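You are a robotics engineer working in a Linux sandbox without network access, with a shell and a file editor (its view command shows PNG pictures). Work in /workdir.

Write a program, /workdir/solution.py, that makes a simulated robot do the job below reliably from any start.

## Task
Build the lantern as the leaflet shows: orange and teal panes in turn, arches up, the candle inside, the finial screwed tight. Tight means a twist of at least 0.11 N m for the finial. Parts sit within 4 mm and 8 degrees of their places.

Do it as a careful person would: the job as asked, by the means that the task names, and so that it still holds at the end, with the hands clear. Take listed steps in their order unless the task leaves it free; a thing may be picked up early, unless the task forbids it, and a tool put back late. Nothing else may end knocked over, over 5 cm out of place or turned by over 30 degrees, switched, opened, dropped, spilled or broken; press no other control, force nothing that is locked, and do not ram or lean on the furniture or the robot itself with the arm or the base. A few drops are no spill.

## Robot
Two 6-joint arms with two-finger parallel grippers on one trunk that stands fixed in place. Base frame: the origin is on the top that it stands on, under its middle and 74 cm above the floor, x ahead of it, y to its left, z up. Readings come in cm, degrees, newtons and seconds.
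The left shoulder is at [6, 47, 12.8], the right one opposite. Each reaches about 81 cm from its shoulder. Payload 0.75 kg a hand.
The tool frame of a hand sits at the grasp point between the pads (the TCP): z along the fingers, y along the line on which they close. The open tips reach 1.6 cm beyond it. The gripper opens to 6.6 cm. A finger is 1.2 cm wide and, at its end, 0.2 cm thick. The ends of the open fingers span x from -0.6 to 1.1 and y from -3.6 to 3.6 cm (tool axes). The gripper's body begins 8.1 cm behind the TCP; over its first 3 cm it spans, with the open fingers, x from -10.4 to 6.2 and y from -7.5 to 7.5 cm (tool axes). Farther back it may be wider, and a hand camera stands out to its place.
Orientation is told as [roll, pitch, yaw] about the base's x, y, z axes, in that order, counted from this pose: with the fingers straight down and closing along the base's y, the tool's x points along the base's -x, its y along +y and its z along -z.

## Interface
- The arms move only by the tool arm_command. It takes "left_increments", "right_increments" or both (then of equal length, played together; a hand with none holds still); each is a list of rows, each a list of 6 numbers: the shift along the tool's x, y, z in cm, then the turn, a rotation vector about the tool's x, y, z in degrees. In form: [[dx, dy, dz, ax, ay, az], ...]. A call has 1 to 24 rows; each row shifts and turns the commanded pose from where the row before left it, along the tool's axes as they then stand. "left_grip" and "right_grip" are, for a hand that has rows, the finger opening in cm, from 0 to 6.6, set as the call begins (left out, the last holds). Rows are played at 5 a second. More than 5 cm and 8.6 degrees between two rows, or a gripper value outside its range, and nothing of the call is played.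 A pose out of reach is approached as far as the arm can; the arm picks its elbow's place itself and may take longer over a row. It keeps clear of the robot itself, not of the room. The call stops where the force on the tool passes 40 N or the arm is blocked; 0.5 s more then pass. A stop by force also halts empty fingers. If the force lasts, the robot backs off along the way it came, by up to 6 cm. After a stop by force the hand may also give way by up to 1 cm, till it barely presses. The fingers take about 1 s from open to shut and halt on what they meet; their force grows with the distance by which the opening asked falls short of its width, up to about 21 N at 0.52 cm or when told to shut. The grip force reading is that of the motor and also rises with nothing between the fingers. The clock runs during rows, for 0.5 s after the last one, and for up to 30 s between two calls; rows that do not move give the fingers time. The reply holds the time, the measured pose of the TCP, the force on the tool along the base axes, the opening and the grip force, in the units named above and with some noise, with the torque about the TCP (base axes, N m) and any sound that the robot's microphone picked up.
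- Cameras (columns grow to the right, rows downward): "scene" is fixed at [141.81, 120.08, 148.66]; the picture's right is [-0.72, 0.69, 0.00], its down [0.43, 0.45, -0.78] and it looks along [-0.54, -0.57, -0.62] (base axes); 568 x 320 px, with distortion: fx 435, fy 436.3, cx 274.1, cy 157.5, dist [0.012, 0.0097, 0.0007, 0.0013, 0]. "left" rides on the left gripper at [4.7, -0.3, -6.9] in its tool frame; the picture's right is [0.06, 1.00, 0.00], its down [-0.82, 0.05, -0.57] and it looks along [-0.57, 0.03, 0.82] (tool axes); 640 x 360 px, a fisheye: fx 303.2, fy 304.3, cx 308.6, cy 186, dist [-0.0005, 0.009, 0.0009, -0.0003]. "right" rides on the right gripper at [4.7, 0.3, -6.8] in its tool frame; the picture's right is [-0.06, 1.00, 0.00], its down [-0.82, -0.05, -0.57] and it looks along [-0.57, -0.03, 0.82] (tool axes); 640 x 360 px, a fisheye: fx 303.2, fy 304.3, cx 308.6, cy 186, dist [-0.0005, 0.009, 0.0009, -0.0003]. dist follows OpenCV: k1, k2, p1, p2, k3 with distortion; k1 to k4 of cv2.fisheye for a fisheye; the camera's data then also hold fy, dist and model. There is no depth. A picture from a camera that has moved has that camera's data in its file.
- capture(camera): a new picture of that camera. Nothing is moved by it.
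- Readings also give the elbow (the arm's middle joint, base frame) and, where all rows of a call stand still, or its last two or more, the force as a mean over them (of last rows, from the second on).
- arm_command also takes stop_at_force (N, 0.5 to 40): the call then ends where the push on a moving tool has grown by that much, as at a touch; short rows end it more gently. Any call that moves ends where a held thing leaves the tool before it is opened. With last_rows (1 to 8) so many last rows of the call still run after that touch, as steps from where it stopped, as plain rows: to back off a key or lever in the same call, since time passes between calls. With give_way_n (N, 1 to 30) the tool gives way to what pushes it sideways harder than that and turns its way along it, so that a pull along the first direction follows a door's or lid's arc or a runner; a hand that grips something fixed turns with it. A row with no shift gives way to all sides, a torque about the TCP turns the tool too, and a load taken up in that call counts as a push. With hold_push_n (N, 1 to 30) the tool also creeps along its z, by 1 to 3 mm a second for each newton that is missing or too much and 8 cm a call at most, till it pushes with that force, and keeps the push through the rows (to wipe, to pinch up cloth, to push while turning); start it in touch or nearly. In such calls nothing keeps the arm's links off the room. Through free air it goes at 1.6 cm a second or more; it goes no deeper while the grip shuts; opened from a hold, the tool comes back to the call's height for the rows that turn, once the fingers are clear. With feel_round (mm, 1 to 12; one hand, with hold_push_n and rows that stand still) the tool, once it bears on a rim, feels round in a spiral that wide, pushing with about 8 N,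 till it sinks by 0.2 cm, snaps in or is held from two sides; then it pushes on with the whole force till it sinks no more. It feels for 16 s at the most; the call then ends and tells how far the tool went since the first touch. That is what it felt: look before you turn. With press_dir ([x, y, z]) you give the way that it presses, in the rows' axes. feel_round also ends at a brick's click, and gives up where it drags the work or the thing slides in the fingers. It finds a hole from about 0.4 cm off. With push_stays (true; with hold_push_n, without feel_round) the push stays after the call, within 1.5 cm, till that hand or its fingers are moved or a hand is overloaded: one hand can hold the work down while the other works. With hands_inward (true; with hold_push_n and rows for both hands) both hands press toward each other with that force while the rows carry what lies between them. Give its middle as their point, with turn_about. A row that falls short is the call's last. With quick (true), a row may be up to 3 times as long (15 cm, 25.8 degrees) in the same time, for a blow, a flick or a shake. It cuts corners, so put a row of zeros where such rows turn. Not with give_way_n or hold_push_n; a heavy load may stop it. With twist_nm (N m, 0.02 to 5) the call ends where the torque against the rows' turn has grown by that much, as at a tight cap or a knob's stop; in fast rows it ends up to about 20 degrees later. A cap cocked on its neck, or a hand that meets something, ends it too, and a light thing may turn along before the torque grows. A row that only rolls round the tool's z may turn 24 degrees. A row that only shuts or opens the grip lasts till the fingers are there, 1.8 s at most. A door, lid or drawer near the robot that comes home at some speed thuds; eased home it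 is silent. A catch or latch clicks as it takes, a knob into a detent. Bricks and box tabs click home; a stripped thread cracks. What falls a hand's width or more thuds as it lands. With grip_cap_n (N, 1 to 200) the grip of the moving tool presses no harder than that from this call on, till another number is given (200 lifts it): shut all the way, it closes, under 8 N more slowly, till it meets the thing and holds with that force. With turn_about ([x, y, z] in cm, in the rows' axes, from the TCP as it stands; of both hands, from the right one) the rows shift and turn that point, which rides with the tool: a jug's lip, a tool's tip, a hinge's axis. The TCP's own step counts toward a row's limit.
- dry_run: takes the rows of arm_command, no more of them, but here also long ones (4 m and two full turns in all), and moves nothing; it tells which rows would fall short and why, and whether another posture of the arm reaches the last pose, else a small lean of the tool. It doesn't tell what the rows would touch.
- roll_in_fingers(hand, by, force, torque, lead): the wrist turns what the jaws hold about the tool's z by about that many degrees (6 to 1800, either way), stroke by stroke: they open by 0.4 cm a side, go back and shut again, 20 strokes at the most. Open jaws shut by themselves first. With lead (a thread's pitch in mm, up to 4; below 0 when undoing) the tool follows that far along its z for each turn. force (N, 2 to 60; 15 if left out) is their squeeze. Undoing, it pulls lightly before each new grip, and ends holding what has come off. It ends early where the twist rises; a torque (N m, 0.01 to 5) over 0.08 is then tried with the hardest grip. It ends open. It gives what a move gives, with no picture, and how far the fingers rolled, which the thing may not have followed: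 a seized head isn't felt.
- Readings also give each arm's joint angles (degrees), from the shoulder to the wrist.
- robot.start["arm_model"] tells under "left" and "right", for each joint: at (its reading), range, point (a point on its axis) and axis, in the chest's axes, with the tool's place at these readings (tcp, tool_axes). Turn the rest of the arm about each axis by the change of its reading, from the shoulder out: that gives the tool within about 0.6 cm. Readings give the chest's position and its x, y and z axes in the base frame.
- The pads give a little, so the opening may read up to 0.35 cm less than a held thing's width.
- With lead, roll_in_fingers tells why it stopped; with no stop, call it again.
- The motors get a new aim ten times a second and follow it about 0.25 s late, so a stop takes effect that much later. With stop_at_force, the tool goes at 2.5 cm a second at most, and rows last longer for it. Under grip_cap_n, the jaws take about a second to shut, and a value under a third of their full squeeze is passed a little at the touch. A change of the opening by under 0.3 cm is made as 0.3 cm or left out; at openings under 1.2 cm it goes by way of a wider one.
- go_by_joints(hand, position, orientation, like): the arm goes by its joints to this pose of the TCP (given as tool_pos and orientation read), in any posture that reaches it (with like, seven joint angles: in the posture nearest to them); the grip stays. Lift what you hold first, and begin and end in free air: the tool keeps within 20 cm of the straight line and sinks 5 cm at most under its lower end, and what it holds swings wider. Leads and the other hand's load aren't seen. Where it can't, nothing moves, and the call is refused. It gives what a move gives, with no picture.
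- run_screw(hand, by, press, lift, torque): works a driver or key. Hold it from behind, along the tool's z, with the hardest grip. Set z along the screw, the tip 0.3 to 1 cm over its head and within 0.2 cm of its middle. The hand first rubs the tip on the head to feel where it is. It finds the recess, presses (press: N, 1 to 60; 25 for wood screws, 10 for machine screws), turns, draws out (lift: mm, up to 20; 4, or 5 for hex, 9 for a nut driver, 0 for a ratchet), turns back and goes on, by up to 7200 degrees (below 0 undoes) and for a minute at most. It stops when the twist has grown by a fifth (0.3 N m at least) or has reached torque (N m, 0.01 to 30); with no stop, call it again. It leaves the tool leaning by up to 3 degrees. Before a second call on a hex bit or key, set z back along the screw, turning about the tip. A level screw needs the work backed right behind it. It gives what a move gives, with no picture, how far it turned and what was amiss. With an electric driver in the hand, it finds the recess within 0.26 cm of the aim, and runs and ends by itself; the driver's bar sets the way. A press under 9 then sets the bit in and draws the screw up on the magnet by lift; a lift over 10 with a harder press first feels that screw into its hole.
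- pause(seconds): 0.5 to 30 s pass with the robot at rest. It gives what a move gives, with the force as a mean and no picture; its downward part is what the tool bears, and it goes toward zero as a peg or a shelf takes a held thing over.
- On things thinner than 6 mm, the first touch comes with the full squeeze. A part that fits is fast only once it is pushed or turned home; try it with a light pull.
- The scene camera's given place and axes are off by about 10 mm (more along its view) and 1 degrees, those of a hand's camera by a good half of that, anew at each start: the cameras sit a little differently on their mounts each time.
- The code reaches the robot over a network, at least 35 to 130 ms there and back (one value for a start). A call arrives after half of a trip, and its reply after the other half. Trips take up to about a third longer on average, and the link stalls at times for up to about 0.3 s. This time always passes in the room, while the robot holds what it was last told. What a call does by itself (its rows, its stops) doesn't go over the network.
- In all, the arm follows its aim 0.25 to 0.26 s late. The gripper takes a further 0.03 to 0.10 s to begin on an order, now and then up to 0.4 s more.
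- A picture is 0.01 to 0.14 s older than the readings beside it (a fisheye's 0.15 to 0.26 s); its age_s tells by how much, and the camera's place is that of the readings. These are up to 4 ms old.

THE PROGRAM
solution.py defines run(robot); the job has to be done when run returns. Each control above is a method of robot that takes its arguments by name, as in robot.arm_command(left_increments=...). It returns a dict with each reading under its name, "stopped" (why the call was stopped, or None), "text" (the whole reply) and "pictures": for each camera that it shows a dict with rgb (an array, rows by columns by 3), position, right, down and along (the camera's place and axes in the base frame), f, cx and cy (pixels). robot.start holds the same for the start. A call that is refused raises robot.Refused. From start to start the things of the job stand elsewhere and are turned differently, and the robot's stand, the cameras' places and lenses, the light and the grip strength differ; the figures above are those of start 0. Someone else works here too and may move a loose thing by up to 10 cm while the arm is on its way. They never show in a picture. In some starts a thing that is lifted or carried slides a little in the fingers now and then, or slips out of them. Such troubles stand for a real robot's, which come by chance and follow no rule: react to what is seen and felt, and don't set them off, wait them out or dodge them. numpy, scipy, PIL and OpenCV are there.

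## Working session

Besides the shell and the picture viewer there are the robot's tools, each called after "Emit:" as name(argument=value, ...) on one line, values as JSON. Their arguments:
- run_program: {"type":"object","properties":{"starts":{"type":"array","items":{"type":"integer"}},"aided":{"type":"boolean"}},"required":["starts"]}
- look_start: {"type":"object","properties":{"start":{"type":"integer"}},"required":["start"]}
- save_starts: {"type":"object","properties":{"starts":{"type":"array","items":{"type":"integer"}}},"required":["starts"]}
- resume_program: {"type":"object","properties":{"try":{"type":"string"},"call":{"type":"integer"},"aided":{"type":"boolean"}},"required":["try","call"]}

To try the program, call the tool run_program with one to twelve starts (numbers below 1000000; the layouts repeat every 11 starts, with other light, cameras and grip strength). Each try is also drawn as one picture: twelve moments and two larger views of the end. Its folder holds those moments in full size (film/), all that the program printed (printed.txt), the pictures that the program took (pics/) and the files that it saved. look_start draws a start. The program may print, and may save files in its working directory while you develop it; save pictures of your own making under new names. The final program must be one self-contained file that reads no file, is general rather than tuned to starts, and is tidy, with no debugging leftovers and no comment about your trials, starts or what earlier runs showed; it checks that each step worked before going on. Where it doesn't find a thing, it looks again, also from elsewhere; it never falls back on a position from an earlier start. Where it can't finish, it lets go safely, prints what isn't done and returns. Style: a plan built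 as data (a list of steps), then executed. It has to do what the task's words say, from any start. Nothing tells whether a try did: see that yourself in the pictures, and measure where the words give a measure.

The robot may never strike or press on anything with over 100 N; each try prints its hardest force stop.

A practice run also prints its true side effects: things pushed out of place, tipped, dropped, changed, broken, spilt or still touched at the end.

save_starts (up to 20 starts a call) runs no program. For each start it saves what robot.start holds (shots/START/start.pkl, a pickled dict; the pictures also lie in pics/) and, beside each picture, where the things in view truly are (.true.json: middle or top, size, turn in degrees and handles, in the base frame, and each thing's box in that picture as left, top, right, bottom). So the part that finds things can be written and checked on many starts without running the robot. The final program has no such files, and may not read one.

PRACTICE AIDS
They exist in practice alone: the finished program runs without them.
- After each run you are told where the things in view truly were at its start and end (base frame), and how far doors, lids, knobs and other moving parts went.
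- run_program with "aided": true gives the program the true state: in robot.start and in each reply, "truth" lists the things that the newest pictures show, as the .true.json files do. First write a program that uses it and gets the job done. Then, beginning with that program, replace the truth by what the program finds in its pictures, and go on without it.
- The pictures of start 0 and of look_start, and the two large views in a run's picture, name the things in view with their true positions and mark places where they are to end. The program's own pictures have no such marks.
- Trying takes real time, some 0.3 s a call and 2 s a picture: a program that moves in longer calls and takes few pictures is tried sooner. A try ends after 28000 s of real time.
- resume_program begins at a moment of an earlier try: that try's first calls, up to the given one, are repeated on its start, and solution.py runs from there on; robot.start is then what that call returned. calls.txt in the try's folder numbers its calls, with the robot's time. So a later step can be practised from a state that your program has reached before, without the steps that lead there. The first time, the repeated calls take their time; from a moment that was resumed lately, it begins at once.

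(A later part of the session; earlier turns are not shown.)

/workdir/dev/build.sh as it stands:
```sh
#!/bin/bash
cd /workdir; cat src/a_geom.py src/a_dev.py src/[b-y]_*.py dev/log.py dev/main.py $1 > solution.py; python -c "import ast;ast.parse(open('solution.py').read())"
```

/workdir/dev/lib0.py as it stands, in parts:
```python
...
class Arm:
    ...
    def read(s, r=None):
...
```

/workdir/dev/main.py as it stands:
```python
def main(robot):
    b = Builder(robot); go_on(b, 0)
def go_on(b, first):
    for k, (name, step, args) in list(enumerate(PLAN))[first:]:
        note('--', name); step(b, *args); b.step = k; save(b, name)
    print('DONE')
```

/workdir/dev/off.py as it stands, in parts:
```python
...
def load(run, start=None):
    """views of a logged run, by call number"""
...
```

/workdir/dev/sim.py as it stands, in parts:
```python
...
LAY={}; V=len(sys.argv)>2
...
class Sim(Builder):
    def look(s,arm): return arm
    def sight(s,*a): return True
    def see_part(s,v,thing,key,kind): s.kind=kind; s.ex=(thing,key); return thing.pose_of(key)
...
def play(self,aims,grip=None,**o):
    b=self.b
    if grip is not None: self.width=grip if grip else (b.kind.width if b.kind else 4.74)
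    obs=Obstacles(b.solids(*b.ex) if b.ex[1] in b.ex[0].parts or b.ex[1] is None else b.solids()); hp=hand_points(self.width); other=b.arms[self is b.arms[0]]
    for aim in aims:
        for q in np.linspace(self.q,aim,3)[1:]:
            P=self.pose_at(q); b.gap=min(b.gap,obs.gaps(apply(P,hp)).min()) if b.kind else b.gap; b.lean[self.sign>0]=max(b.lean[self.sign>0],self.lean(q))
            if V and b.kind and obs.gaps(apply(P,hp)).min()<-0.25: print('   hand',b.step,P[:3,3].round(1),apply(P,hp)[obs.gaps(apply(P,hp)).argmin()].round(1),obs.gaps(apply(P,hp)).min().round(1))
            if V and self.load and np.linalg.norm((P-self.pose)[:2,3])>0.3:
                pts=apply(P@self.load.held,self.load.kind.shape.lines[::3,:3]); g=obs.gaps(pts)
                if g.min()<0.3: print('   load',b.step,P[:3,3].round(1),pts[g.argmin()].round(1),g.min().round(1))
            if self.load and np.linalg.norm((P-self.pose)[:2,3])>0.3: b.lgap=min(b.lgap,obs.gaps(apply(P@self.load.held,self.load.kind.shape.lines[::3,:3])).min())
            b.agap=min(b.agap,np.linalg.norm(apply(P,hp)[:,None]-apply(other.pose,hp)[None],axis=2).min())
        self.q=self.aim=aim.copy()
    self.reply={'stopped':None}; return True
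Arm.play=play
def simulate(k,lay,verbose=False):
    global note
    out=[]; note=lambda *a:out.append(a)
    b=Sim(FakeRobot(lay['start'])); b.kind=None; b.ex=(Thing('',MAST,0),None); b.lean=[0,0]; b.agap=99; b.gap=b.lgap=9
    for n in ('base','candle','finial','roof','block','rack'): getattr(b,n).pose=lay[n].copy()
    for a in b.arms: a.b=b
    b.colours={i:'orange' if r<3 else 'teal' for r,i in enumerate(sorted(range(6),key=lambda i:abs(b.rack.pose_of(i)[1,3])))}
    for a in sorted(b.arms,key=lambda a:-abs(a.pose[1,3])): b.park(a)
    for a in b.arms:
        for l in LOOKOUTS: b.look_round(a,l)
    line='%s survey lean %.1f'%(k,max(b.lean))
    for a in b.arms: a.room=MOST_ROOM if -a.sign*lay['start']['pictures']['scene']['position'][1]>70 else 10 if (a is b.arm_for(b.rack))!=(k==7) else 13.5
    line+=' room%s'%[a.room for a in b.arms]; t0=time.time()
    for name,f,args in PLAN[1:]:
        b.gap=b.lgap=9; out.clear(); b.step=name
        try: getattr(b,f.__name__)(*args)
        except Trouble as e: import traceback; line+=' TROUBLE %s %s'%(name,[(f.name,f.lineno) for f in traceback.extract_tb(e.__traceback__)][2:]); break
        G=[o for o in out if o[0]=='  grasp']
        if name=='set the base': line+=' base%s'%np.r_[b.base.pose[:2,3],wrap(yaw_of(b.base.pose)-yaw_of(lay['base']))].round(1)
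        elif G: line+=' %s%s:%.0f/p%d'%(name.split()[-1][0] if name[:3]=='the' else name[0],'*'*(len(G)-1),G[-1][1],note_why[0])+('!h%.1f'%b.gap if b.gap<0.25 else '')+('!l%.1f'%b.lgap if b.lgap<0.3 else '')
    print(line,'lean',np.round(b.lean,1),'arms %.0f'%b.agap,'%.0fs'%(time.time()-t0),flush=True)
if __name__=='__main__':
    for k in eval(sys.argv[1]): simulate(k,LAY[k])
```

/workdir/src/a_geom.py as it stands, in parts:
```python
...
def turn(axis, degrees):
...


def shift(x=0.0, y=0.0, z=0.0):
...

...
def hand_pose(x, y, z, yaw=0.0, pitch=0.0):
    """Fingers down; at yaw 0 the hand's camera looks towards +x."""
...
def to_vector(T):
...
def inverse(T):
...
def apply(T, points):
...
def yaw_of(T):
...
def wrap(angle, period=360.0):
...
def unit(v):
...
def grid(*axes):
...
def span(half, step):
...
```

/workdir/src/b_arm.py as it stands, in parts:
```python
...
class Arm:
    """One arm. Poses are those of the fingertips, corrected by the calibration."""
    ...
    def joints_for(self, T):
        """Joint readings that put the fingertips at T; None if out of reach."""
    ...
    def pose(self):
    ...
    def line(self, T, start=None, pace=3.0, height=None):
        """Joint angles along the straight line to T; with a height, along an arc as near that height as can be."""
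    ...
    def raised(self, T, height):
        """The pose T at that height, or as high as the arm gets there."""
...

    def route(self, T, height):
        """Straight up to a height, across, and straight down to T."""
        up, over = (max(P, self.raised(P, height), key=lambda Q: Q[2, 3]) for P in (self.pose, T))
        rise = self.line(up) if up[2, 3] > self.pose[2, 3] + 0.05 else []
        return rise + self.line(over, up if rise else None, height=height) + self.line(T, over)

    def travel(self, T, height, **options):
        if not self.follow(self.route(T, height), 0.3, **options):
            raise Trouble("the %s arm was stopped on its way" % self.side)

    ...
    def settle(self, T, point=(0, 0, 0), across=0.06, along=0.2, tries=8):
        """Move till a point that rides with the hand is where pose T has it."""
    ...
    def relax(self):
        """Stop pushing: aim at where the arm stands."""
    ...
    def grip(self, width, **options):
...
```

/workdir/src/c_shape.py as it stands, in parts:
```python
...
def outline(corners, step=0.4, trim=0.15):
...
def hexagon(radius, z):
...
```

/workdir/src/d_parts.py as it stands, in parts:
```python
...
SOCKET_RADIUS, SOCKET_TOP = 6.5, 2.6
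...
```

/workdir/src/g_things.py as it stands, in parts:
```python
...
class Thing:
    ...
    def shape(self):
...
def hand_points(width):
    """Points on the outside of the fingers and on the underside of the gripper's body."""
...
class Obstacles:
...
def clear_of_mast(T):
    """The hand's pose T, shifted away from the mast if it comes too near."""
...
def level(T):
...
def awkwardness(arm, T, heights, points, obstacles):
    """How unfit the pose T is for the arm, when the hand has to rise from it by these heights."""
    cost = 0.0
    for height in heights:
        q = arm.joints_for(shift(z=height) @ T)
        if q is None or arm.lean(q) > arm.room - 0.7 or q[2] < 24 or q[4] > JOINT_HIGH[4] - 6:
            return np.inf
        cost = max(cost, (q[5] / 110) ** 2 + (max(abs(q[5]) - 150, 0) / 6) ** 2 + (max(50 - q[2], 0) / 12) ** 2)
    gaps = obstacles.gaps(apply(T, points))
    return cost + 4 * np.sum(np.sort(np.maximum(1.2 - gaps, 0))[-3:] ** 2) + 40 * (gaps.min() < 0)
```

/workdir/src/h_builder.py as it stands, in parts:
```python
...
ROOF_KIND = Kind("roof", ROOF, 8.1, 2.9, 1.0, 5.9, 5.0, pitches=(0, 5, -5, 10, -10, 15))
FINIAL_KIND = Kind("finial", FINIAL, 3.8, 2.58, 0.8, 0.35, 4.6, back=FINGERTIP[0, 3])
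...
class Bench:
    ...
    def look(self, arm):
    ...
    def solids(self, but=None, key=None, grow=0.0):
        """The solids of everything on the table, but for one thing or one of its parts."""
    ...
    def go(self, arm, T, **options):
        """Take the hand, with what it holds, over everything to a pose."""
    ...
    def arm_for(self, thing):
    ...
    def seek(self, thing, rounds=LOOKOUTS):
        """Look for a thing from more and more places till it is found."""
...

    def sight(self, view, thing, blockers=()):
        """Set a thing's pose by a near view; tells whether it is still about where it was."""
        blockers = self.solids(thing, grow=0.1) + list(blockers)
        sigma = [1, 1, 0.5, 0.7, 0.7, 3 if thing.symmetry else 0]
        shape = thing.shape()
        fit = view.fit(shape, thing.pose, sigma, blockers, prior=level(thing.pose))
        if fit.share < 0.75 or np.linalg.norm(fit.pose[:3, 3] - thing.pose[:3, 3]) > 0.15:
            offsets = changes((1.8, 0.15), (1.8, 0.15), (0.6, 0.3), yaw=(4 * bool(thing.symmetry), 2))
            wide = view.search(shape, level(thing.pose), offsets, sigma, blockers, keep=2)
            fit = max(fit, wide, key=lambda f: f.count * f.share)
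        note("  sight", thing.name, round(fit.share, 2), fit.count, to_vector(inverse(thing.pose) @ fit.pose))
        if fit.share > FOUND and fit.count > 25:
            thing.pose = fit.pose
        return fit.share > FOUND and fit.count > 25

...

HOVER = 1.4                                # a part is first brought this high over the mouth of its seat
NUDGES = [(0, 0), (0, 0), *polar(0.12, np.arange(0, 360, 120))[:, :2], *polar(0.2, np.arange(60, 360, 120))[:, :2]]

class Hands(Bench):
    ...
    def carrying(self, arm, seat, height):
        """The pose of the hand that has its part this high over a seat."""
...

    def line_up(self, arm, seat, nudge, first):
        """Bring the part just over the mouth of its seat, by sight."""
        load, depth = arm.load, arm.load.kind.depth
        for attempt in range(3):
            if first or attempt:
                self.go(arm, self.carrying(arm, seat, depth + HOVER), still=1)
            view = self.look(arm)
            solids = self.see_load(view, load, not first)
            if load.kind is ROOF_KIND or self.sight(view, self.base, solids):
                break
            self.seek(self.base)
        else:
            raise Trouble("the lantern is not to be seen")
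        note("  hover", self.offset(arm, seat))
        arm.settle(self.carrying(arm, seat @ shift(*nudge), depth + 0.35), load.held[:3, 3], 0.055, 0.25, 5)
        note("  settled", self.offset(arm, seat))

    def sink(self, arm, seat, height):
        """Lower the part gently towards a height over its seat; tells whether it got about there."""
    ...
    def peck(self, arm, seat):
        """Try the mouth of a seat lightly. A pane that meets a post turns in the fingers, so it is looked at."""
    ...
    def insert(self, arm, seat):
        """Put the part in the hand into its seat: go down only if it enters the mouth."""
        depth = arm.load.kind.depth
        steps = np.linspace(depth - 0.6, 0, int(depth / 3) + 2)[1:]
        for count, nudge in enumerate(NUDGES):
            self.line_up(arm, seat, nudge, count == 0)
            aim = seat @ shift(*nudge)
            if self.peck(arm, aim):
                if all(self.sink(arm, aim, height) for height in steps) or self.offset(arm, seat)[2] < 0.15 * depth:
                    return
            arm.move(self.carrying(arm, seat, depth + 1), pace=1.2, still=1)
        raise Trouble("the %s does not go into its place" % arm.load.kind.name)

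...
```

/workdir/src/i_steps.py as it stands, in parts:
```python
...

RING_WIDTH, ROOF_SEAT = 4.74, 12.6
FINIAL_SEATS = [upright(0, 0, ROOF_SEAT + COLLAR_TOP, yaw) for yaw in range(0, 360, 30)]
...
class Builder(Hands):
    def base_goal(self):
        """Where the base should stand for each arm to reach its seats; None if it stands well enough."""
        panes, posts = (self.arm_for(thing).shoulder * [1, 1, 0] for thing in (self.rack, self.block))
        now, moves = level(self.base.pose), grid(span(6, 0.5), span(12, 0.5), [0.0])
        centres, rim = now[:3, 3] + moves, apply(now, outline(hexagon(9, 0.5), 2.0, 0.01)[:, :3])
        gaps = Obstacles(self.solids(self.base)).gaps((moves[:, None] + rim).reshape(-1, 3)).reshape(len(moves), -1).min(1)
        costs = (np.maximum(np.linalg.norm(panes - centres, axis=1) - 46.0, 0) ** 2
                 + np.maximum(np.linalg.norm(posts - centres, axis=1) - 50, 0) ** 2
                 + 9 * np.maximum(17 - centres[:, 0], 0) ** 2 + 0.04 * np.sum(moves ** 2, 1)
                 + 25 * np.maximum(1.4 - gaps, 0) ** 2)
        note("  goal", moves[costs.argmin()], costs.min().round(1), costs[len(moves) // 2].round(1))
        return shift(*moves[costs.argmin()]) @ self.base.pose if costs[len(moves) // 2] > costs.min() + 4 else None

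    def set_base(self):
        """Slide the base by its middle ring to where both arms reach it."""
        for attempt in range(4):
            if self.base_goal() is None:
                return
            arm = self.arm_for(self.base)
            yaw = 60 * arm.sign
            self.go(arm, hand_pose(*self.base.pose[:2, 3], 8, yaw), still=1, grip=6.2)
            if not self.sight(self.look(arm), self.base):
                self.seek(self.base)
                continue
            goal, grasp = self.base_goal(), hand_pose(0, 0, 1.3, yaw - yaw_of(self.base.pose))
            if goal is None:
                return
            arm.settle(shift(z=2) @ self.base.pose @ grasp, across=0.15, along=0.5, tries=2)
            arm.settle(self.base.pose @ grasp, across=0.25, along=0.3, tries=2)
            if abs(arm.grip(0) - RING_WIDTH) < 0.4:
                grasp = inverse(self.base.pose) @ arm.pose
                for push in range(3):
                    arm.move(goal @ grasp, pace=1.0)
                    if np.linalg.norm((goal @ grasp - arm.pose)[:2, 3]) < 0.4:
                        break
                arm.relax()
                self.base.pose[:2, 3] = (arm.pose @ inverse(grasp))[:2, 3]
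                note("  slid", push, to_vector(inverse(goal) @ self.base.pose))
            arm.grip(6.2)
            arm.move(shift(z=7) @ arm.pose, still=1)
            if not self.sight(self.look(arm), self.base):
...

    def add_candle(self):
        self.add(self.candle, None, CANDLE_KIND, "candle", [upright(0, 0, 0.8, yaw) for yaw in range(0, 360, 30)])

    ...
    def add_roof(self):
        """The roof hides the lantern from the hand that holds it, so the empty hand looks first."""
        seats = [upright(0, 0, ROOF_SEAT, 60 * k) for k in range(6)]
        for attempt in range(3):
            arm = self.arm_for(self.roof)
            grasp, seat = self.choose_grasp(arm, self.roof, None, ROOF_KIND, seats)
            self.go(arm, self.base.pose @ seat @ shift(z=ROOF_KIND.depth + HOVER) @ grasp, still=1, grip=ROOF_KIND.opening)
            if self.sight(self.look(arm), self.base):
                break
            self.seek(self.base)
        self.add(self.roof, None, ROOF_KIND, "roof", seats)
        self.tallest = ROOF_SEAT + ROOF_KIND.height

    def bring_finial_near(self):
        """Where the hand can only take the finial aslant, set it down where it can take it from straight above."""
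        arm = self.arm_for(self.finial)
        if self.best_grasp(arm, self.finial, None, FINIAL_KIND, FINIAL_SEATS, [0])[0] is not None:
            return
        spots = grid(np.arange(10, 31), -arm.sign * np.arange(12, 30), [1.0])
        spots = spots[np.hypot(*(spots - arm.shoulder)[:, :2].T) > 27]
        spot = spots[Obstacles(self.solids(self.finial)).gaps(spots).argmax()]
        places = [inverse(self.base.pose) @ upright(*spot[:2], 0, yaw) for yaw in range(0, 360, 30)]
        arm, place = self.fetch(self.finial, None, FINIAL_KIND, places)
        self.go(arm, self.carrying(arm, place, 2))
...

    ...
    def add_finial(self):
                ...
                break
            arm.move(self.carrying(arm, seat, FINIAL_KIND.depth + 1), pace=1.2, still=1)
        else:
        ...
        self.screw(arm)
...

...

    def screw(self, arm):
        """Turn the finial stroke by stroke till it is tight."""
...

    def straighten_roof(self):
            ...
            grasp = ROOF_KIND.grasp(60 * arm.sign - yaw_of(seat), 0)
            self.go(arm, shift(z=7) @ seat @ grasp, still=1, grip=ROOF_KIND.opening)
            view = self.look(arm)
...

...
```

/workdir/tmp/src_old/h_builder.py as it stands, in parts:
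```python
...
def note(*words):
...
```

```bash
cd /workdir && python - <<'E'
p='src/i_steps.py'; s=open(p).read()
s=s.replace("self.go(arm, shift(z=7) @ seat @ grasp, still=1, grip=ROOF_KIND.opening)","self.go(arm, arm.raised(seat @ grasp, self.tallest + 1.5), still=1, grip=ROOF_KIND.opening)")
open(p,'w').write(s)
p='dev/sim.py'; s=open(p).read()
s=s.replace("note_why[0]","G[-1][2]").replace("    def screw(","    def peck(s,arm,seat): return s.sink(arm,seat,arm.load.kind.depth-.6)\n    def screw(").replace("Arm.play=play","Arm.play=play; Arm.gets_to=lambda *a: True")
open(p,'w').write(s)
E
(python dev/sim.py "range(0,6)" > tmp/f1.txt 2>&1 &  python dev/sim.py "range(6,11)" > tmp/f2.txt 2>&1; wait; cat tmp/f1.txt tmp/f2.txt | cut -c1-330); dev/build.sh
```

```text
0 survey lean 9.5 room[10, 13.5] base[17.2  1.7  0. ] c:0/p0 p:3/p-10 p:1/p-5 p:1/p5 p:0/p0 p:0/p0 p:0/p0 o:4/p0!l0.1 o:6/p-10 o:3/p0 t:3/p0!l0.0 t:6/p-5!l0.0 t:0/p0!l0.1 r*:0/p5 f*:2/p0 lean [ 9.6 13.7] arms 8 5s
1 survey lean 9.5 room[10, 13.5] base[16.8  1.8  0. ] c:0/p0 p:3/p-10 p:1/p-5 p:1/p5 p:0/p0 p:0/p0 p:0/p0 o:4/p0!l0.1 o:3/p0 o:5/p-5!l0.0 t:3/p0!l0.1 t:8/p10 t:0/p0 r*:0/p0 f*:1/p0 lean [ 9.5 13.8] arms 8 6s
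2 survey lean 9.5 room[23.0, 13.5] base[17.3  1.8  0. ] c:0/p0 p:3/p-10 p:0/p-5 p:1/p5 p:0/p0 p:0/p0 p:0/p0 o:4/p0!l0.1 o:4/p-5 o:3/p0 t:3/p0 t:9/p10!l0.0 t:0/p0!l0.1 r*:0/p0 f*:2/p0 lean [12.8 13.8] arms 9 5s
3 survey lean 9.5 room[13.5, 23.0] base[17.1 -2.   0. ] c:0/p0 p:3/p-10 p:1/p-5 p:1/p5 p:0/p5 p:4/p15 p:4/p15 o:4/p-5!l0.1 o:8/p10 o:3/p0!l0.1 t:3/p0!l0.0 t:4/p-5!l0.0 t:1/p0!l0.1 r*:0/p0!l0.3 f*:2/p0 lean [13.2 15.1] arms 8 7s
4 survey lean 9.5 room[13.5, 23.0] base[16.9 -2.1  0. ] c:0/p0 p:2/p-10 p:1/p-5 p:1/p5 p:1/p5 p:4/p15 p:6/p20 o:7/p-10!h0.1!l0.1 o:5/p-5!l0.0 o:3/p0!l0.0 t:3/p0!l0.1 t:7/p-5!l0.0 t:1/p0 r*:0/p0 f*:2/p0 lean [13.  16.1] arms 7 6s
5 survey lean 9.5 room[13.5, 23.0] base[17.1 -1.9  0. ] c:0/p0 p:3/p-5 p:0/p-5 p:2/p10 p:2/p10 p:7/p20 p:10/p25 o:4/p0 o:4/p-5!l0.0 o:3/p0 t:3/p0 t:9/p10!l0.0 t:0/p0 r*:0/p0 f*:2/p0 lean [13.7 19.6] arms 9 6s
6 survey lean 9.5 room[10, 13.5] base[17.  -1.4  0. ] c:0/p5 p:1/p5 p:0/p0 p:1/p5 p:0/p0 p:0/p0 p:0/p5 o:11/p5!h0.1 o:6/p-10!l-0.0 o:6/p-10 t:3/p0!l0.0 TROUBLE teal pane 2 [('add', 372), ('fetch', 247), ('choose_grasp', 230)] lean [ 9.5 13. ] arms 10 3s
7 survey lean 9.5 room[13.5, 10] base[18.4  3.3  0. ] c:2/p5 p:4/p-10 p:2/p-10 p:1/p5 p:0/p0 p:0/p0 p:0/p5 o:3/p0!l0.1 o:5/p-5 o:3/p0 t:3/p0 t:4/p-5!l0.0 t:0/p0!l0.1 r*:0/p5 TROUBLE the finial [('fetch', 247), ('choose_grasp', 230)] lean [12.8  9.5] arms 7 5s
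8 survey lean 9.5 room[10, 13.5] base[17.2  2.   0. ] c:0/p0 p:3/p-10 p:1/p-5 p:1/p5 p:0/p0 p:0/p0 p:0/p0 o:4/p0!l-0.1 o:5/p-5!l0.0 o:3/p0 t:3/p0 t:7/p-10!l0.0 t:1/p5 r*:2/p10!l0.2 f*:2/p0 lean [ 9.5 13.8] arms 8 6s
9 survey lean 9.5 room[10, 13.5] base[17.1  1.3  0. ] c:0/p0 p:3/p5 p:2/p-5 p:0/p0 p:2/p10 p:2/p10 p:0/p0 o:14/p-15!h-0.1!l0.1 o:5/p-5 o:3/p0 t:3/p0 t:9/p10!l0.0 t:0/p0!l0.1 r*:0/p0 f*:1/p0 lean [ 9.5 13.8] arms 8 5s
10 survey lean 9.5 room[10, 13.5] base[17.   0.9  0. ] c:0/p0 p:3/p5 p:0/p0 p:1/p5 p:0/p0 p:0/p0 p:0/p5 o:6/p10!l0.1 o:4/p-5!l0.0 o:4/p-5!l0.0 t:3/p0!l0.1 TROUBLE teal pane 2 [('add', 372), ('fetch', 247), ('choose_grasp', 230)] lean [ 9.5 12.6] arms 10 4s
```

```bash
cd /workdir && for s in 202 209 216; do sed -n '/-- set the base/,/-- the candle/p' runs/031_start$s/notes.txt | cut -c1-130 | head -12; done; cat > tmp/v10.py <<'E'
exec(open('/workdir/dev/off.py').read())
def calls(L,a,b,side):
    for c in L['calls']:
        if a<=c[0]<=b and c[1]!='capture':
            r=c[3]; print(c[0],len(c[2].get(side+'_increments',[])),r[side+'_tool_pos'],r[side+'_orientation'],r[side+'_wrist_force'],r[side+'_torque'],r[side+'_gripper_width'],r[side+'_grip_force'])
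L,V=load(31,214); calls(L,53,59,'left'); calls(L,79,81,'right')
L,V=load(31,202); calls(L,52,58,'left')
E
python tmp/v10.py
```

```text
47-- set the base
47  goal [-3.  -5.5  0. ] 9 1.8 43.1
50  sight base 0.89 223 [-0.    0.    0.02  0.06  0.05 -0.01]
53  ring 4.76
57  slid 2 [ 0.56 -0.02 -0.02 -0.06 -0.05  1.07]
60  sight base 0.93 276 [-0.18  0.12  0.11  0.17  0.03 -1.82]
60  goal [ 0.  -0.5  0. ] 0 0.0 0.4
== state 60 set the base t=140
60-- the candle
47-- set the base
47  goal [-1.5  5.5  0. ] 0 1.5 37.6
49  sight base 0.94 249 [ 0.03 -0.08  0.05 -0.08 -0.01 -0.08]
52  ring 4.64
56  slid 2 [ 0.32 -0.39 -0.05  0.08  0.01 -0.83]
59  sight base 0.94 270 [-0.21  0.03  0.01 -0.2   0.09  1.74]
59  goal [0.  0.5 0. ] 0 0.1 0.5
== state 59 set the base t=132
59-- the candle
47-- set the base
47  goal [-1.  -1.5  0. ] -12 0.3 6.2
50  sight base 0.87 219 [ 0.01  0.02 -0.11  0.15 -0.22  0.08]
54  ring 4.76
58  slid 2 [ 0.69  0.37  0.1  -0.15  0.22 -0.15]
61  sight base 0.83 222 [-0.29 -0.06  0.05  0.05 -0.21  4.42]
61  goal [-0.5  0.   0. ] -3 0.1 0.5
== state 61 set the base t=136
61-- the candle
53 1 [17.97, 2.93, 2.61] [-0.1, 1.0, -60.3] [0.6, -1.2, 5.3] [0.17, 0.1, 0.0] 6.2 0.0
54 1 [18.01, 2.91, 2.53] [-0.2, 0.8, -60.3] [0.5, 0.2, 4.7] [0.09, 0.29, 0.02] 4.77 33.1
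55 11 [18.52, -1.37, 2.42] [0.7, 1.8, -43.0] [-1.3, 22.0, 3.4] [-0.49, 0.27, -0.28] 4.63 28.5
56 3 [18.46, -1.68, 2.39] [0.5, 0.9, -42.0] [5.7, -2.5, 4.0] [0.23, 0.33, -0.29] 4.63 27.8
57 1 [18.46, -1.68, 2.39] [0.5, 0.9, -42.0] [6.5, -1.8, 5.5] [0.51, 0.03, -0.22] 4.63 28.5
58 1 [18.46, -1.69, 2.39] [0.5, 0.8, -42.0] [5.3, -3.7, 5.8] [0.46, 0.18, -0.19] 4.63 28.3
59 1 [18.44, -1.63, 2.4] [0.6, 1.0, -42.0] [-1.0, 5.2, -0.1] [-0.09, -0.07, 0.0] 6.23 0.1
79 1 [17.92, -0.87, 2.57] [-2.3, 0.2, 59.3] [-0.6, -3.0, 4.9] [0.37, 0.26, -0.04] 4.77 32.9
80 8 [17.73, -1.31, 2.51] [-2.3, 0.4, 73.1] [4.2, 13.8, -0.7] [-0.21, 0.25, -0.21] 4.66 29.3
81 1 [17.73, -1.31, 2.51] [-2.3, 0.4, 73.1] [-1.4, -3.7, -1.2] [0.41, 0.14, -0.14] 4.66 29.3
52 1 [19.78, 3.43, 2.84] [1.9, -0.4, -61.4] [1.6, -1.2, 4.5] [0.25, 0.11, 0.03] 6.19 0.1
53 1 [19.65, 3.43, 2.7] [1.9, -0.3, -61.5] [-2.0, 3.2, 4.5] [-0.16, -0.26, -0.03] 4.76 26.5
54 8 [18.24, -1.11, 2.62] [2.7, 0.1, -52.2] [-0.1, 22.9, 3.5] [-0.48, 0.31, -0.21] 4.76 26.8
55 3 [17.37, -1.77, 2.62] [2.3, -0.9, -51.2] [2.8, 16.4, 0.4] [0.04, 0.02, -0.18] 4.76 27.3
56 1 [17.12, -1.89, 2.67] [2.1, -0.8, -51.2] [2.8, 18.4, -2.0] [-0.44, 0.06, -0.09] 4.76 27.3
57 1 [17.11, -1.9, 2.67] [2.1, -0.8, -51.2] [4.3, 7.9, -0.9] [-0.44, 0.42, -0.03] 4.76 27.1
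58 1 [16.35, -2.11, 2.66] [2.1, -1.0, -52.0] [2.0, 4.2, -0.3] [0.24, 0.1, -0.01] 6.22 1.3
```

```bash
cd /workdir && python - <<'E'
p='src/h_builder.py'; s=open(p).read()
s=s.replace("HOVER = 1.4                                # a part is first brought this high over the mouth of its seat\n","HOVER = 0.8                                # a part is brought at least this high over the mouth of its seat\n")
s=s.replace("self.go(arm, self.carrying(arm, seat, depth + HOVER), still=1)","self.go(arm, self.hovering(arm, seat), still=1)")
s=s.replace("arm.move(self.carrying(arm, seat, depth + 1), pace=1.2, still=1)","arm.move(self.hovering(arm, seat), pace=1.2, still=1)")
s=s.replace('''    def line_up(''','''    def hovering(self, arm, seat):
        T = self.carrying(arm, seat, arm.load.kind.depth + HOVER)
        return arm.raised(T, T[2, 3] + 0.6)

    def line_up(''')
open(p,'w').write(s)
p='src/i_steps.py'; s=open(p).read()
s=s.replace("arm.move(self.carrying(arm, seat, FINIAL_KIND.depth + 1), pace=1.2, still=1)","arm.move(self.hovering(arm, seat), pace=1.2, still=1)")
s=s.replace("ROOF_KIND.depth + HOVER)","ROOF_KIND.depth + HOVER + 0.3)")
a=s.index('    def base_goal('); b=s.index('    def add_candle(')
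s=s[:a]+'''    def base_goal(self):
        """Where the base should stand for each arm to reach its seats; None if it stands well enough."""
        others, rim = Obstacles(self.solids(self.base)), outline(hexagon(9, 0.5), 2.0, 0.01)[:, :3]
        panes, posts = (self.arm_for(thing).shoulder * [1, 1, 0] for thing in (self.rack, self.block))
        now, moves, turns = self.base.pose, grid(span(6, 0.5), span(12, 0.5), [0.0]), span(24, 3)
        centres, costs = now[:3, 3] * [1, 1, 0] + moves, []
        towards = np.degrees(np.arctan2(*(panes - centres).T[1::-1]))
        for angle in turns:
            yaw = yaw_of(now) + angle
            aslant = np.radians(30 - np.abs(wrap(yaw - towards, 60)))    # the farthest pane; a slant lets the hand lean
            farthest = np.linalg.norm(panes - centres, axis=1) + 5.6 * (np.cos(aslant) - np.sin(aslant))
            gaps = others.gaps((centres[:, None] + apply(turn(2, yaw), rim)).reshape(-1, 3)).reshape(len(moves), -1).min(1)
            costs.append(2 * np.maximum(farthest - 49.7, 0) ** 2 + 9 * np.maximum(17 - centres[:, 0], 0) ** 2
                         + 2 * np.maximum(np.linalg.norm(posts - centres, axis=1) - 49.7, 0) ** 2
                         + 25 * np.maximum(1.4 - gaps, 0) ** 2 + 0.03 * np.sum(moves ** 2, 1) + 0.4 * np.sqrt(abs(angle)))
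        i, j = np.unravel_index(np.argmin(costs), np.shape(costs))
        stay = costs[len(turns) // 2][len(moves) // 2]
        note("  goal", moves[j], turns[i], round(costs[i][j], 1), round(stay, 1))
        return shift(*moves[j]) @ now @ turn(2, turns[i]) if stay > costs[i][j] + 1.5 else None

    def base_handle(self, arm, goal):
        """A grasp on the base, its width, and the move that it makes: the ring slides it, a socket swings it round."""
        now = self.base.pose
        angle = yaw_of(inverse(now) @ goal)
        if abs(angle) < 8:
            return hand_pose(0, 0, 1.3, 60 * arm.sign - yaw_of(now)), 4.74, inverse(now) @ goal
        points, obstacles, ways = hand_points(4.2), Obstacles(self.solids(self.base)), []
        for k, yaw in grid(np.arange(6), [-90, 90]):
            grasp, pivot = turn(2, 60 * k) @ hand_pose(SOCKET_RADIUS, 0, 1.3, yaw), turn(2, 60 * k) @ shift(-4.9)
            move = pivot @ turn(2, angle) @ inverse(pivot)
            cost = sum(awkwardness(arm, T @ grasp, (0, 7), points, obstacles) for T in (now, now @ move))
            ways.append((cost + 3 * np.linalg.norm((now @ move - goal)[:2, 3]), grasp, 2.6, move))
        return min(ways, key=lambda way: way[0])[1:]

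    def set_base(self):
        """Slide the base to where both arms reach it."""
        for attempt in range(5):
            goal = self.base_goal()
            if goal is None:
                return
            arm = self.arm_for(self.base)
            grasp, width, move = self.base_handle(arm, goal)
            self.go(arm, shift(z=7) @ self.base.pose @ grasp, still=1, grip=width + 1.5)
            if not self.sight(self.look(arm), self.base):
                self.seek(self.base)
                continue
            arm.settle(shift(z=2) @ self.base.pose @ grasp, across=0.15, along=0.5, tries=2)
            arm.settle(self.base.pose @ grasp, across=0.25, along=0.3, tries=2)
            note("  base grip", arm.grip(0))
            if abs(arm.width - width) < 0.4:
                grasp = inverse(self.base.pose) @ arm.pose
                target = self.base.pose @ move @ grasp
                for push in range(3):
                    arm.move(target, pace=1.0)
                    if np.linalg.norm((target - arm.pose)[:2, 3]) < 0.4:
                        break
                arm.relax()
                self.base.pose = level(arm.pose @ inverse(grasp))
                note("  slid", push, to_vector(inverse(target) @ arm.pose))
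            arm.grip(width + 1.5)
            arm.move(shift(z=7) @ arm.pose, still=1)
            if not self.sight(self.look(arm), self.base, yaw=12):
                self.seek(self.base)

'''+s[b:]
s=s.replace("RING_WIDTH, ROOF_SEAT = 4.74, 12.6","ROOF_SEAT = 12.6")
open(p,'w').write(s)
p='src/h_builder.py'; s=open(p).read()
s=s.replace("def sight(self, view, thing, blockers=()):","def sight(self, view, thing, blockers=(), yaw=4):").replace("yaw=(4 * bool(thing.symmetry), 2))\n            wide","yaw=(yaw * bool(thing.symmetry), 2))\n            wide")
open(p,'w').write(s)
p='dev/sim.py'; s=open(p).read()
s=s.replace("def sight(s,*a):","def sight(s,*a,**k):").replace("(b.kind.width if b.kind else 4.74)","(b.kind.width if b.kind else self.width-1.5)")
open(p,'w').write(s)
E
(python dev/sim.py "range(0,6)" > tmp/f1.txt 2>&1 &  python dev/sim.py "range(6,11)" > tmp/f2.txt 2>&1; wait; cat tmp/f1.txt tmp/f2.txt | sed 's/!l-*0.[0-2]//g; s/survey lean 9.5//' | cut -c1-330); dev/build.sh
```

```text
0  room[10, 13.5] base[17.2  0.7 -0. ] c:0/p0 p:2/p5 p:0/p-5 p:1/p5 p:0/p0 p:0/p0 p:0/p0 o:4/p-5 o:7/p-10 o:3/p0 t:3/p0 t:7/p10 t:0/p0 r*:0/p5 f*:0/p0 lean [ 9.6 13.7] arms 8 12s
1  room[10, 13.5] base[16.8  1.8 -0. ] c:0/p0 p:3/p-10 p:1/p-5 p:0/p5 p:0/p0 p:0/p0 p:0/p0 o:4/p0 o:3/p0 o:4/p-5 t:3/p0 t:7/p-5 t:0/p0 r*:0/p0 f*:1/p0 lean [ 9.5 13.8] arms 8 11s
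2  room[23.0, 13.5] base[17.4  1.  14.9] c:0/p0 p:2/p5 p:0/p-5 p:1/p5 p:0/p0 p:0/p0 p:0/p0 o:7/p-10 o:6/p-10 o:3/p0 t:3/p0 t:7/p-10 t:0/p0 r*:0/p0 f*:1/p0 lean [12.8 13.8] arms 8 14s
3  room[13.5, 23.0] base[17.  -1.5 -6. ] c:0/p0 p:3/p-10 p:1/p-5 p:1/p5 p:0/p5 p:4/p15 p:4/p15 o:4/p-5 o:7/p-10 o:3/p0 t:3/p0 t:5/p-5 t:1/p0 r*:0/p0!l0.3 f*:1/p0 lean [13.2 15.1] arms 8 10s
4  room[13.5, 23.0] base[16.9 -1.6  0. ] c:0/p0 p:2/p-5 p:0/p-5 p:1/p5 p:1/p5 p:4/p15 p:6/p20 o:7/p-10!h0.1 o:5/p-5 o:4/p0 t:3/p0 t:7/p5 t:1/p0 r*:0/p0 f*:1/p0 lean [13.  16.1] arms 8 13s
5  room[13.5, 23.0] base[17.2 -1.5 11.9] c:0/p0 p:2/p-5 p:1/p-5 p:2/p10 p:2/p10 p:7/p20 p:10/p25 o:4/p0 o:5/p-5 o:3/p0 t:3/p0 t:7/p-10 t:0/p0 r*:0/p0!l0.3 f*:1/p0 lean [13.7 19.6] arms 8 10s
6  room[10, 13.5] base[16.4 -0.6 27.2] c:0/p5 p:1/p0 p:0/p0 p:1/p5 p:0/p0 p:0/p0 p:0/p5 o:8/p5 o:10/p15!l-0.6 o:3/p0 t:6/p0 t:10/p15 t:4/p15 r*:1/p5 f*:0/p0!h0.0 lean [ 9.5 13.8] arms 10 13s
7  room[13.5, 10] base[16.8  1.8  0. ] c:2/p5 p:2/p-10 p:1/p-5 p:1/p5 p:0/p0 p:0/p0 p:0/p5 o:3/p0 o:7/p-5 o:3/p0 t:3/p0 t:4/p-5 t:0/p0 r*:0/p5 f*:1/p0 lean [13.   9.5] arms 8 11s
8  room[10, 13.5] base[17.2  1.5 -0. ] c:0/p0 p:3/p-10 p:0/p-5 p:1/p5 p:0/p0 p:0/p0 p:0/p0 o:4/p0 o:5/p-5 o:3/p0 t:3/p0 t:7/p-10 t:1/p5 r*:2/p10 f*:1/p0!h-0.4 lean [ 9.5 13.8] arms 8 11s
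9  room[10, 13.5] base[17.1  1.3  6. ] c:0/p0 p:2/p5 p:2/p-5 p:0/p0 p:2/p10 p:2/p10 p:0/p0 o:16/p15!h-0.1!l-0.3 o:5/p-5 o:3/p0 t:3/p0 t:7/p-10 t:0/p0 r*:0/p0 f*:1/p0 lean [ 9.5 13.8] arms 8 11s
10  room[10, 13.5] base[ 17.5   1.5 -24. ] c:0/p0 p:2/p-5 p:1/p-5 p:0/p5 p:0/p0 p:0/p0 p:0/p5 o:13/p15!h0.1 o:3/p0 o:5/p-5 t:3/p0 t:6/p-10 t:0/p0 r*:0/p0 f*:1/p0 lean [10.1 13.8] arms 8 14s
```

```bash
cd /workdir && (python dev/sim.py "[6,9]" v > tmp/f1.txt 2>&1 &  python dev/sim.py "[8]" v > tmp/f2.txt 2>&1; wait; cat tmp/f1.txt tmp/f2.txt | grep -E '^ +(hand|load)' | awk '$NF<-0.15' | head -30)
```

```text
   load orange pane 2 [17.6 -6.6 20.3] [17.4 -6.8 13.1] -0.4
   load orange pane 2 [17.3 -6.9 20. ] [17.3 -6.7 12.7] -0.3
   load orange pane 2 [17.5 -7.1 19.5] [17.6 -6.9 12.3] -0.6
   load orange pane 1 [13.1  5.2 20.7] [16.   7.4 13.3] -0.3
   load orange pane 1 [13.1  5.2 20.7] [16.   7.4 13.3] -0.3
   load orange pane 1 [13.1  5.2 20.7] [16.   7.4 13.3] -0.3
   hand the finial [ 10.1 -17.    6.1] [13.8 -4.3 12.9] -0.3
   hand the finial [ 10.1 -16.8   6.8] [13.8 -4.2 13.6] -0.4
```

```bash
cd /workdir && python - <<'E'
p='src/b_arm.py'; s=open(p).read()
a=s.index('    def route('); b=s.index('    def travel(')
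s=s[:a]+'''    def ascent(self, T, height):
        """The poses from T up to a height; at the end of its reach the arm has to draw in to get there."""
        top = max(T, self.raised(T, height), key=lambda P: P[2, 3])
        inward = (self.shoulder - top[:3, 3]) * [1, 1, 0]
        if top[2, 3] > height - 0.5 or np.linalg.norm(inward) < 40:
            return [T, top]
        inner = self.raised(clear_of_mast(shift(*7 * unit(inward)) @ top), height)
        return [T, top] + [inner] * (self.joints_for(inner) is not None)

    def route(self, T, height):
        """Straight up to a height, across, and straight down to T."""
        out, back = self.ascent(self.pose, height), self.ascent(T, height)[::-1]
        if len(out) == len(back) == 3 and np.linalg.norm((T - self.pose)[:3, 3]) < 7:
            out, back = out[:2], back[1:]
        stops, path = out + back, []
        for k in range(1, len(stops)):
            if np.abs(stops[k] - stops[k - 1]).max() > 0.05 or k == len(stops) - 1:
                path += self.line(stops[k], stops[k - 1] if path else None, height=height if k == len(out) else None)
        return path

'''+s[b:]
open(p,'w').write(s)
p='src/g_things.py'; s=open(p).read()
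s=s.replace("    gaps = obstacles.gaps(apply(T, points))\n","    gaps = np.min([obstacles.gaps(apply(T, points) + [0, 0, height]) for height in (0, 2, 4)], 0)\n")
open(p,'w').write(s)
E
(python dev/sim.py "range(0,6)" > tmp/f1.txt 2>&1 &  python dev/sim.py "range(6,11)" > tmp/f2.txt 2>&1; wait; cat tmp/f1.txt tmp/f2.txt | sed 's/!l-*0.[0-1]//g; s/survey lean 9.5//; s/ [cpotrf]\**:[0-9]*\/p-*[0-9]* / /g;s/ [cpotrf]\**:[0-9]*\/p-*[0-9]* / /g' | cut -c1-330); dev/build.sh
```

```text
0  room[10, 13.5] base[17.2  0.7 -0. ] p:1/p5 o:4/p-5 t:7/p10 lean [ 9.6 13.7] arms 8 12s
1  room[10, 13.5] base[16.8  1.8 -0. ] p:0/p5 o:4/p0 t:7/p-5 lean [ 9.5 13.8] arms 9 10s
2  room[23.0, 13.5] base[17.4  1.  14.9] p:1/p5 o:7/p-10 t:7/p-10 lean [12.8 13.8] arms 9 12s
3  room[13.5, 23.0] base[17.  -1.5 -6. ] p:1/p5 o:4/p-5 t:5/p-5 r*:0/p0!l0.3 lean [13.2 15.1] arms 8 8s
4  room[13.5, 23.0] base[16.9 -1.6  0. ] p:1/p5 p:1/p5!h0.2 o:7/p-10!h0.1 t:7/p5 lean [13.  16.1] arms 9 12s
5  room[13.5, 23.0] base[17.2 -1.5 11.9] p:2/p10 o:4/p0 t:7/p-10 r*:0/p0!l0.3 lean [13.7 19.6] arms 9 14s
6  room[10, 13.5] base[16.4 -0.6 27.2] p:1/p5 o:8/p5 t:10/p15 f*:0/p0!h0.0 lean [ 9.5 13.8] arms 10 13s
7  room[13.5, 10] base[16.8  1.8  0. ] p:1/p5 o:3/p0 t:4/p-5 lean [13.   9.5] arms 9 9s
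8  room[10, 13.5] base[17.2  1.5 -0. ] p:1/p5 o:4/p0 t:7/p-10 f*:1/p0!h-0.4 lean [ 9.5 13.8] arms 8 10s
9  room[10, 13.5] base[17.1  1.3  6. ] p:0/p0 o:16/p15!h-0.1!l-0.3 t:7/p-10 lean [ 9.5 13.8] arms 9 12s
10  room[10, 13.5] base[ 17.5   1.5 -24. ] p:0/p5 o:13/p15!h0.1 t:6/p-10 lean [10.1 13.8] arms 9 14s
```

```bash
cd /workdir && cat > tmp/s1.py <<'E'
import sys; sys.argv=['x','0','v']
src=open('/workdir/dev/sim.py').read().replace("if __name__=='__main__':","if 0:")
exec(src)
print({n:to_vector(LAY[8][n])[[0,1,5]].round(1) for n in ('finial','candle','block','base')})
print({n:to_vector(LAY[6][n])[[0,1,5]].round(1) for n in ('finial','candle','block','base')})
print({n:to_vector(LAY[9][n])[[0,1,5]].round(1) for n in ('rack','roof','base')})
simulate(8,LAY[8]); simulate(9,LAY[9])
E
python tmp/s1.py | grep -v 'load.*0\.[0-3]$' | cut -c1-200 | head -20
```

```text
{'finial': array([  5.9, -34.1, 110. ]), 'candle': array([  0.9, -17. ,  58. ]), 'block': array([ 21.1, -23.8, 154. ]), 'base': array([18.8, -1. , 94. ])}
{'finial': array([  1.5, -27.3,  85. ]), 'candle': array([ 11.1, -25.3,  58. ]), 'block': array([ 22.1, -28.1, 164. ]), 'base': array([15.9, -3.9, 75. ])}
{'rack': array([ 25. ,  19.4, 161. ]), 'roof': array([ 7.7, 15.3, 94. ]), 'base': array([15. , -5.7, 92. ])}
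   hand the finial [ 10.1 -17.    6.1] [13.8 -4.3 12.9] -0.3
   hand the finial [ 10.1 -16.8   6.8] [13.8 -4.2 13.6] -0.4
8 survey lean 9.5 room[10, 13.5] base[17.2  1.5 -0. ] c:0/p0 p:3/p-10 p:0/p-5 p:1/p5 p:0/p0 p:0/p0 p:0/p0 o:4/p0!l0.1 o:5/p-5!l-0.0 o:3/p0 t:3/p0 t:7/p-10!l0.0 t:1/p5 r*:2/p10 f*:1/p0!h-0.4 lean [ 9.5
9 survey lean 9.5 room[10, 13.5] base[17.1  1.3  6. ] c:0/p0 p:2/p5 p:2/p-5 p:0/p0 p:2/p10 p:2/p10 p:0/p0 o:16/p15!h-0.1!l-0.3 o:5/p-5 o:3/p0 t:3/p0 t:7/p-10!l0.0 t:0/p0!l0.1 r*:0/p0 f*:1/p0 lean [ 9.
```

```bash
cd /workdir && python - <<'E'
p='src/i_steps.py'; s=open(p).read()
s=s.replace('''        spot = spots[Obstacles(self.solids(self.finial)).gaps(spots).argmax()]
''','''        room = np.minimum(Obstacles(self.solids(self.finial)).gaps(spots), 6)
        spot = spots[np.argmax(room + 0.4 * np.minimum(np.linalg.norm(spots - self.base.pose[:3, 3], axis=1), 23))]
''').replace("spots = grid(np.arange(10, 31), -arm.sign * np.arange(12, 30), [1.0])","spots = grid(np.arange(2, 31), -arm.sign * np.arange(12, 42), [1.0])")
open(p,'w').write(s)
E
(python dev/sim.py "[6,7]" > tmp/f1.txt 2>&1 &  python dev/sim.py "[8,10]" > tmp/f2.txt 2>&1; wait; cat tmp/f1.txt tmp/f2.txt | sed 's/.* r\*/r/' | cut -c1-330); dev/build.sh
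```

```text
r:1/p5 f*:0/p0!h0.0 lean [ 9.5 13.8] arms 10 12s
r:0/p5 f*:1/p0 lean [13.   9.5] arms 9 12s
r:2/p10 f*:1/p0 lean [ 9.5 13.8] arms 8 13s
r:0/p0 f*:1/p0 lean [10.1 13.7] arms 9 12s
```

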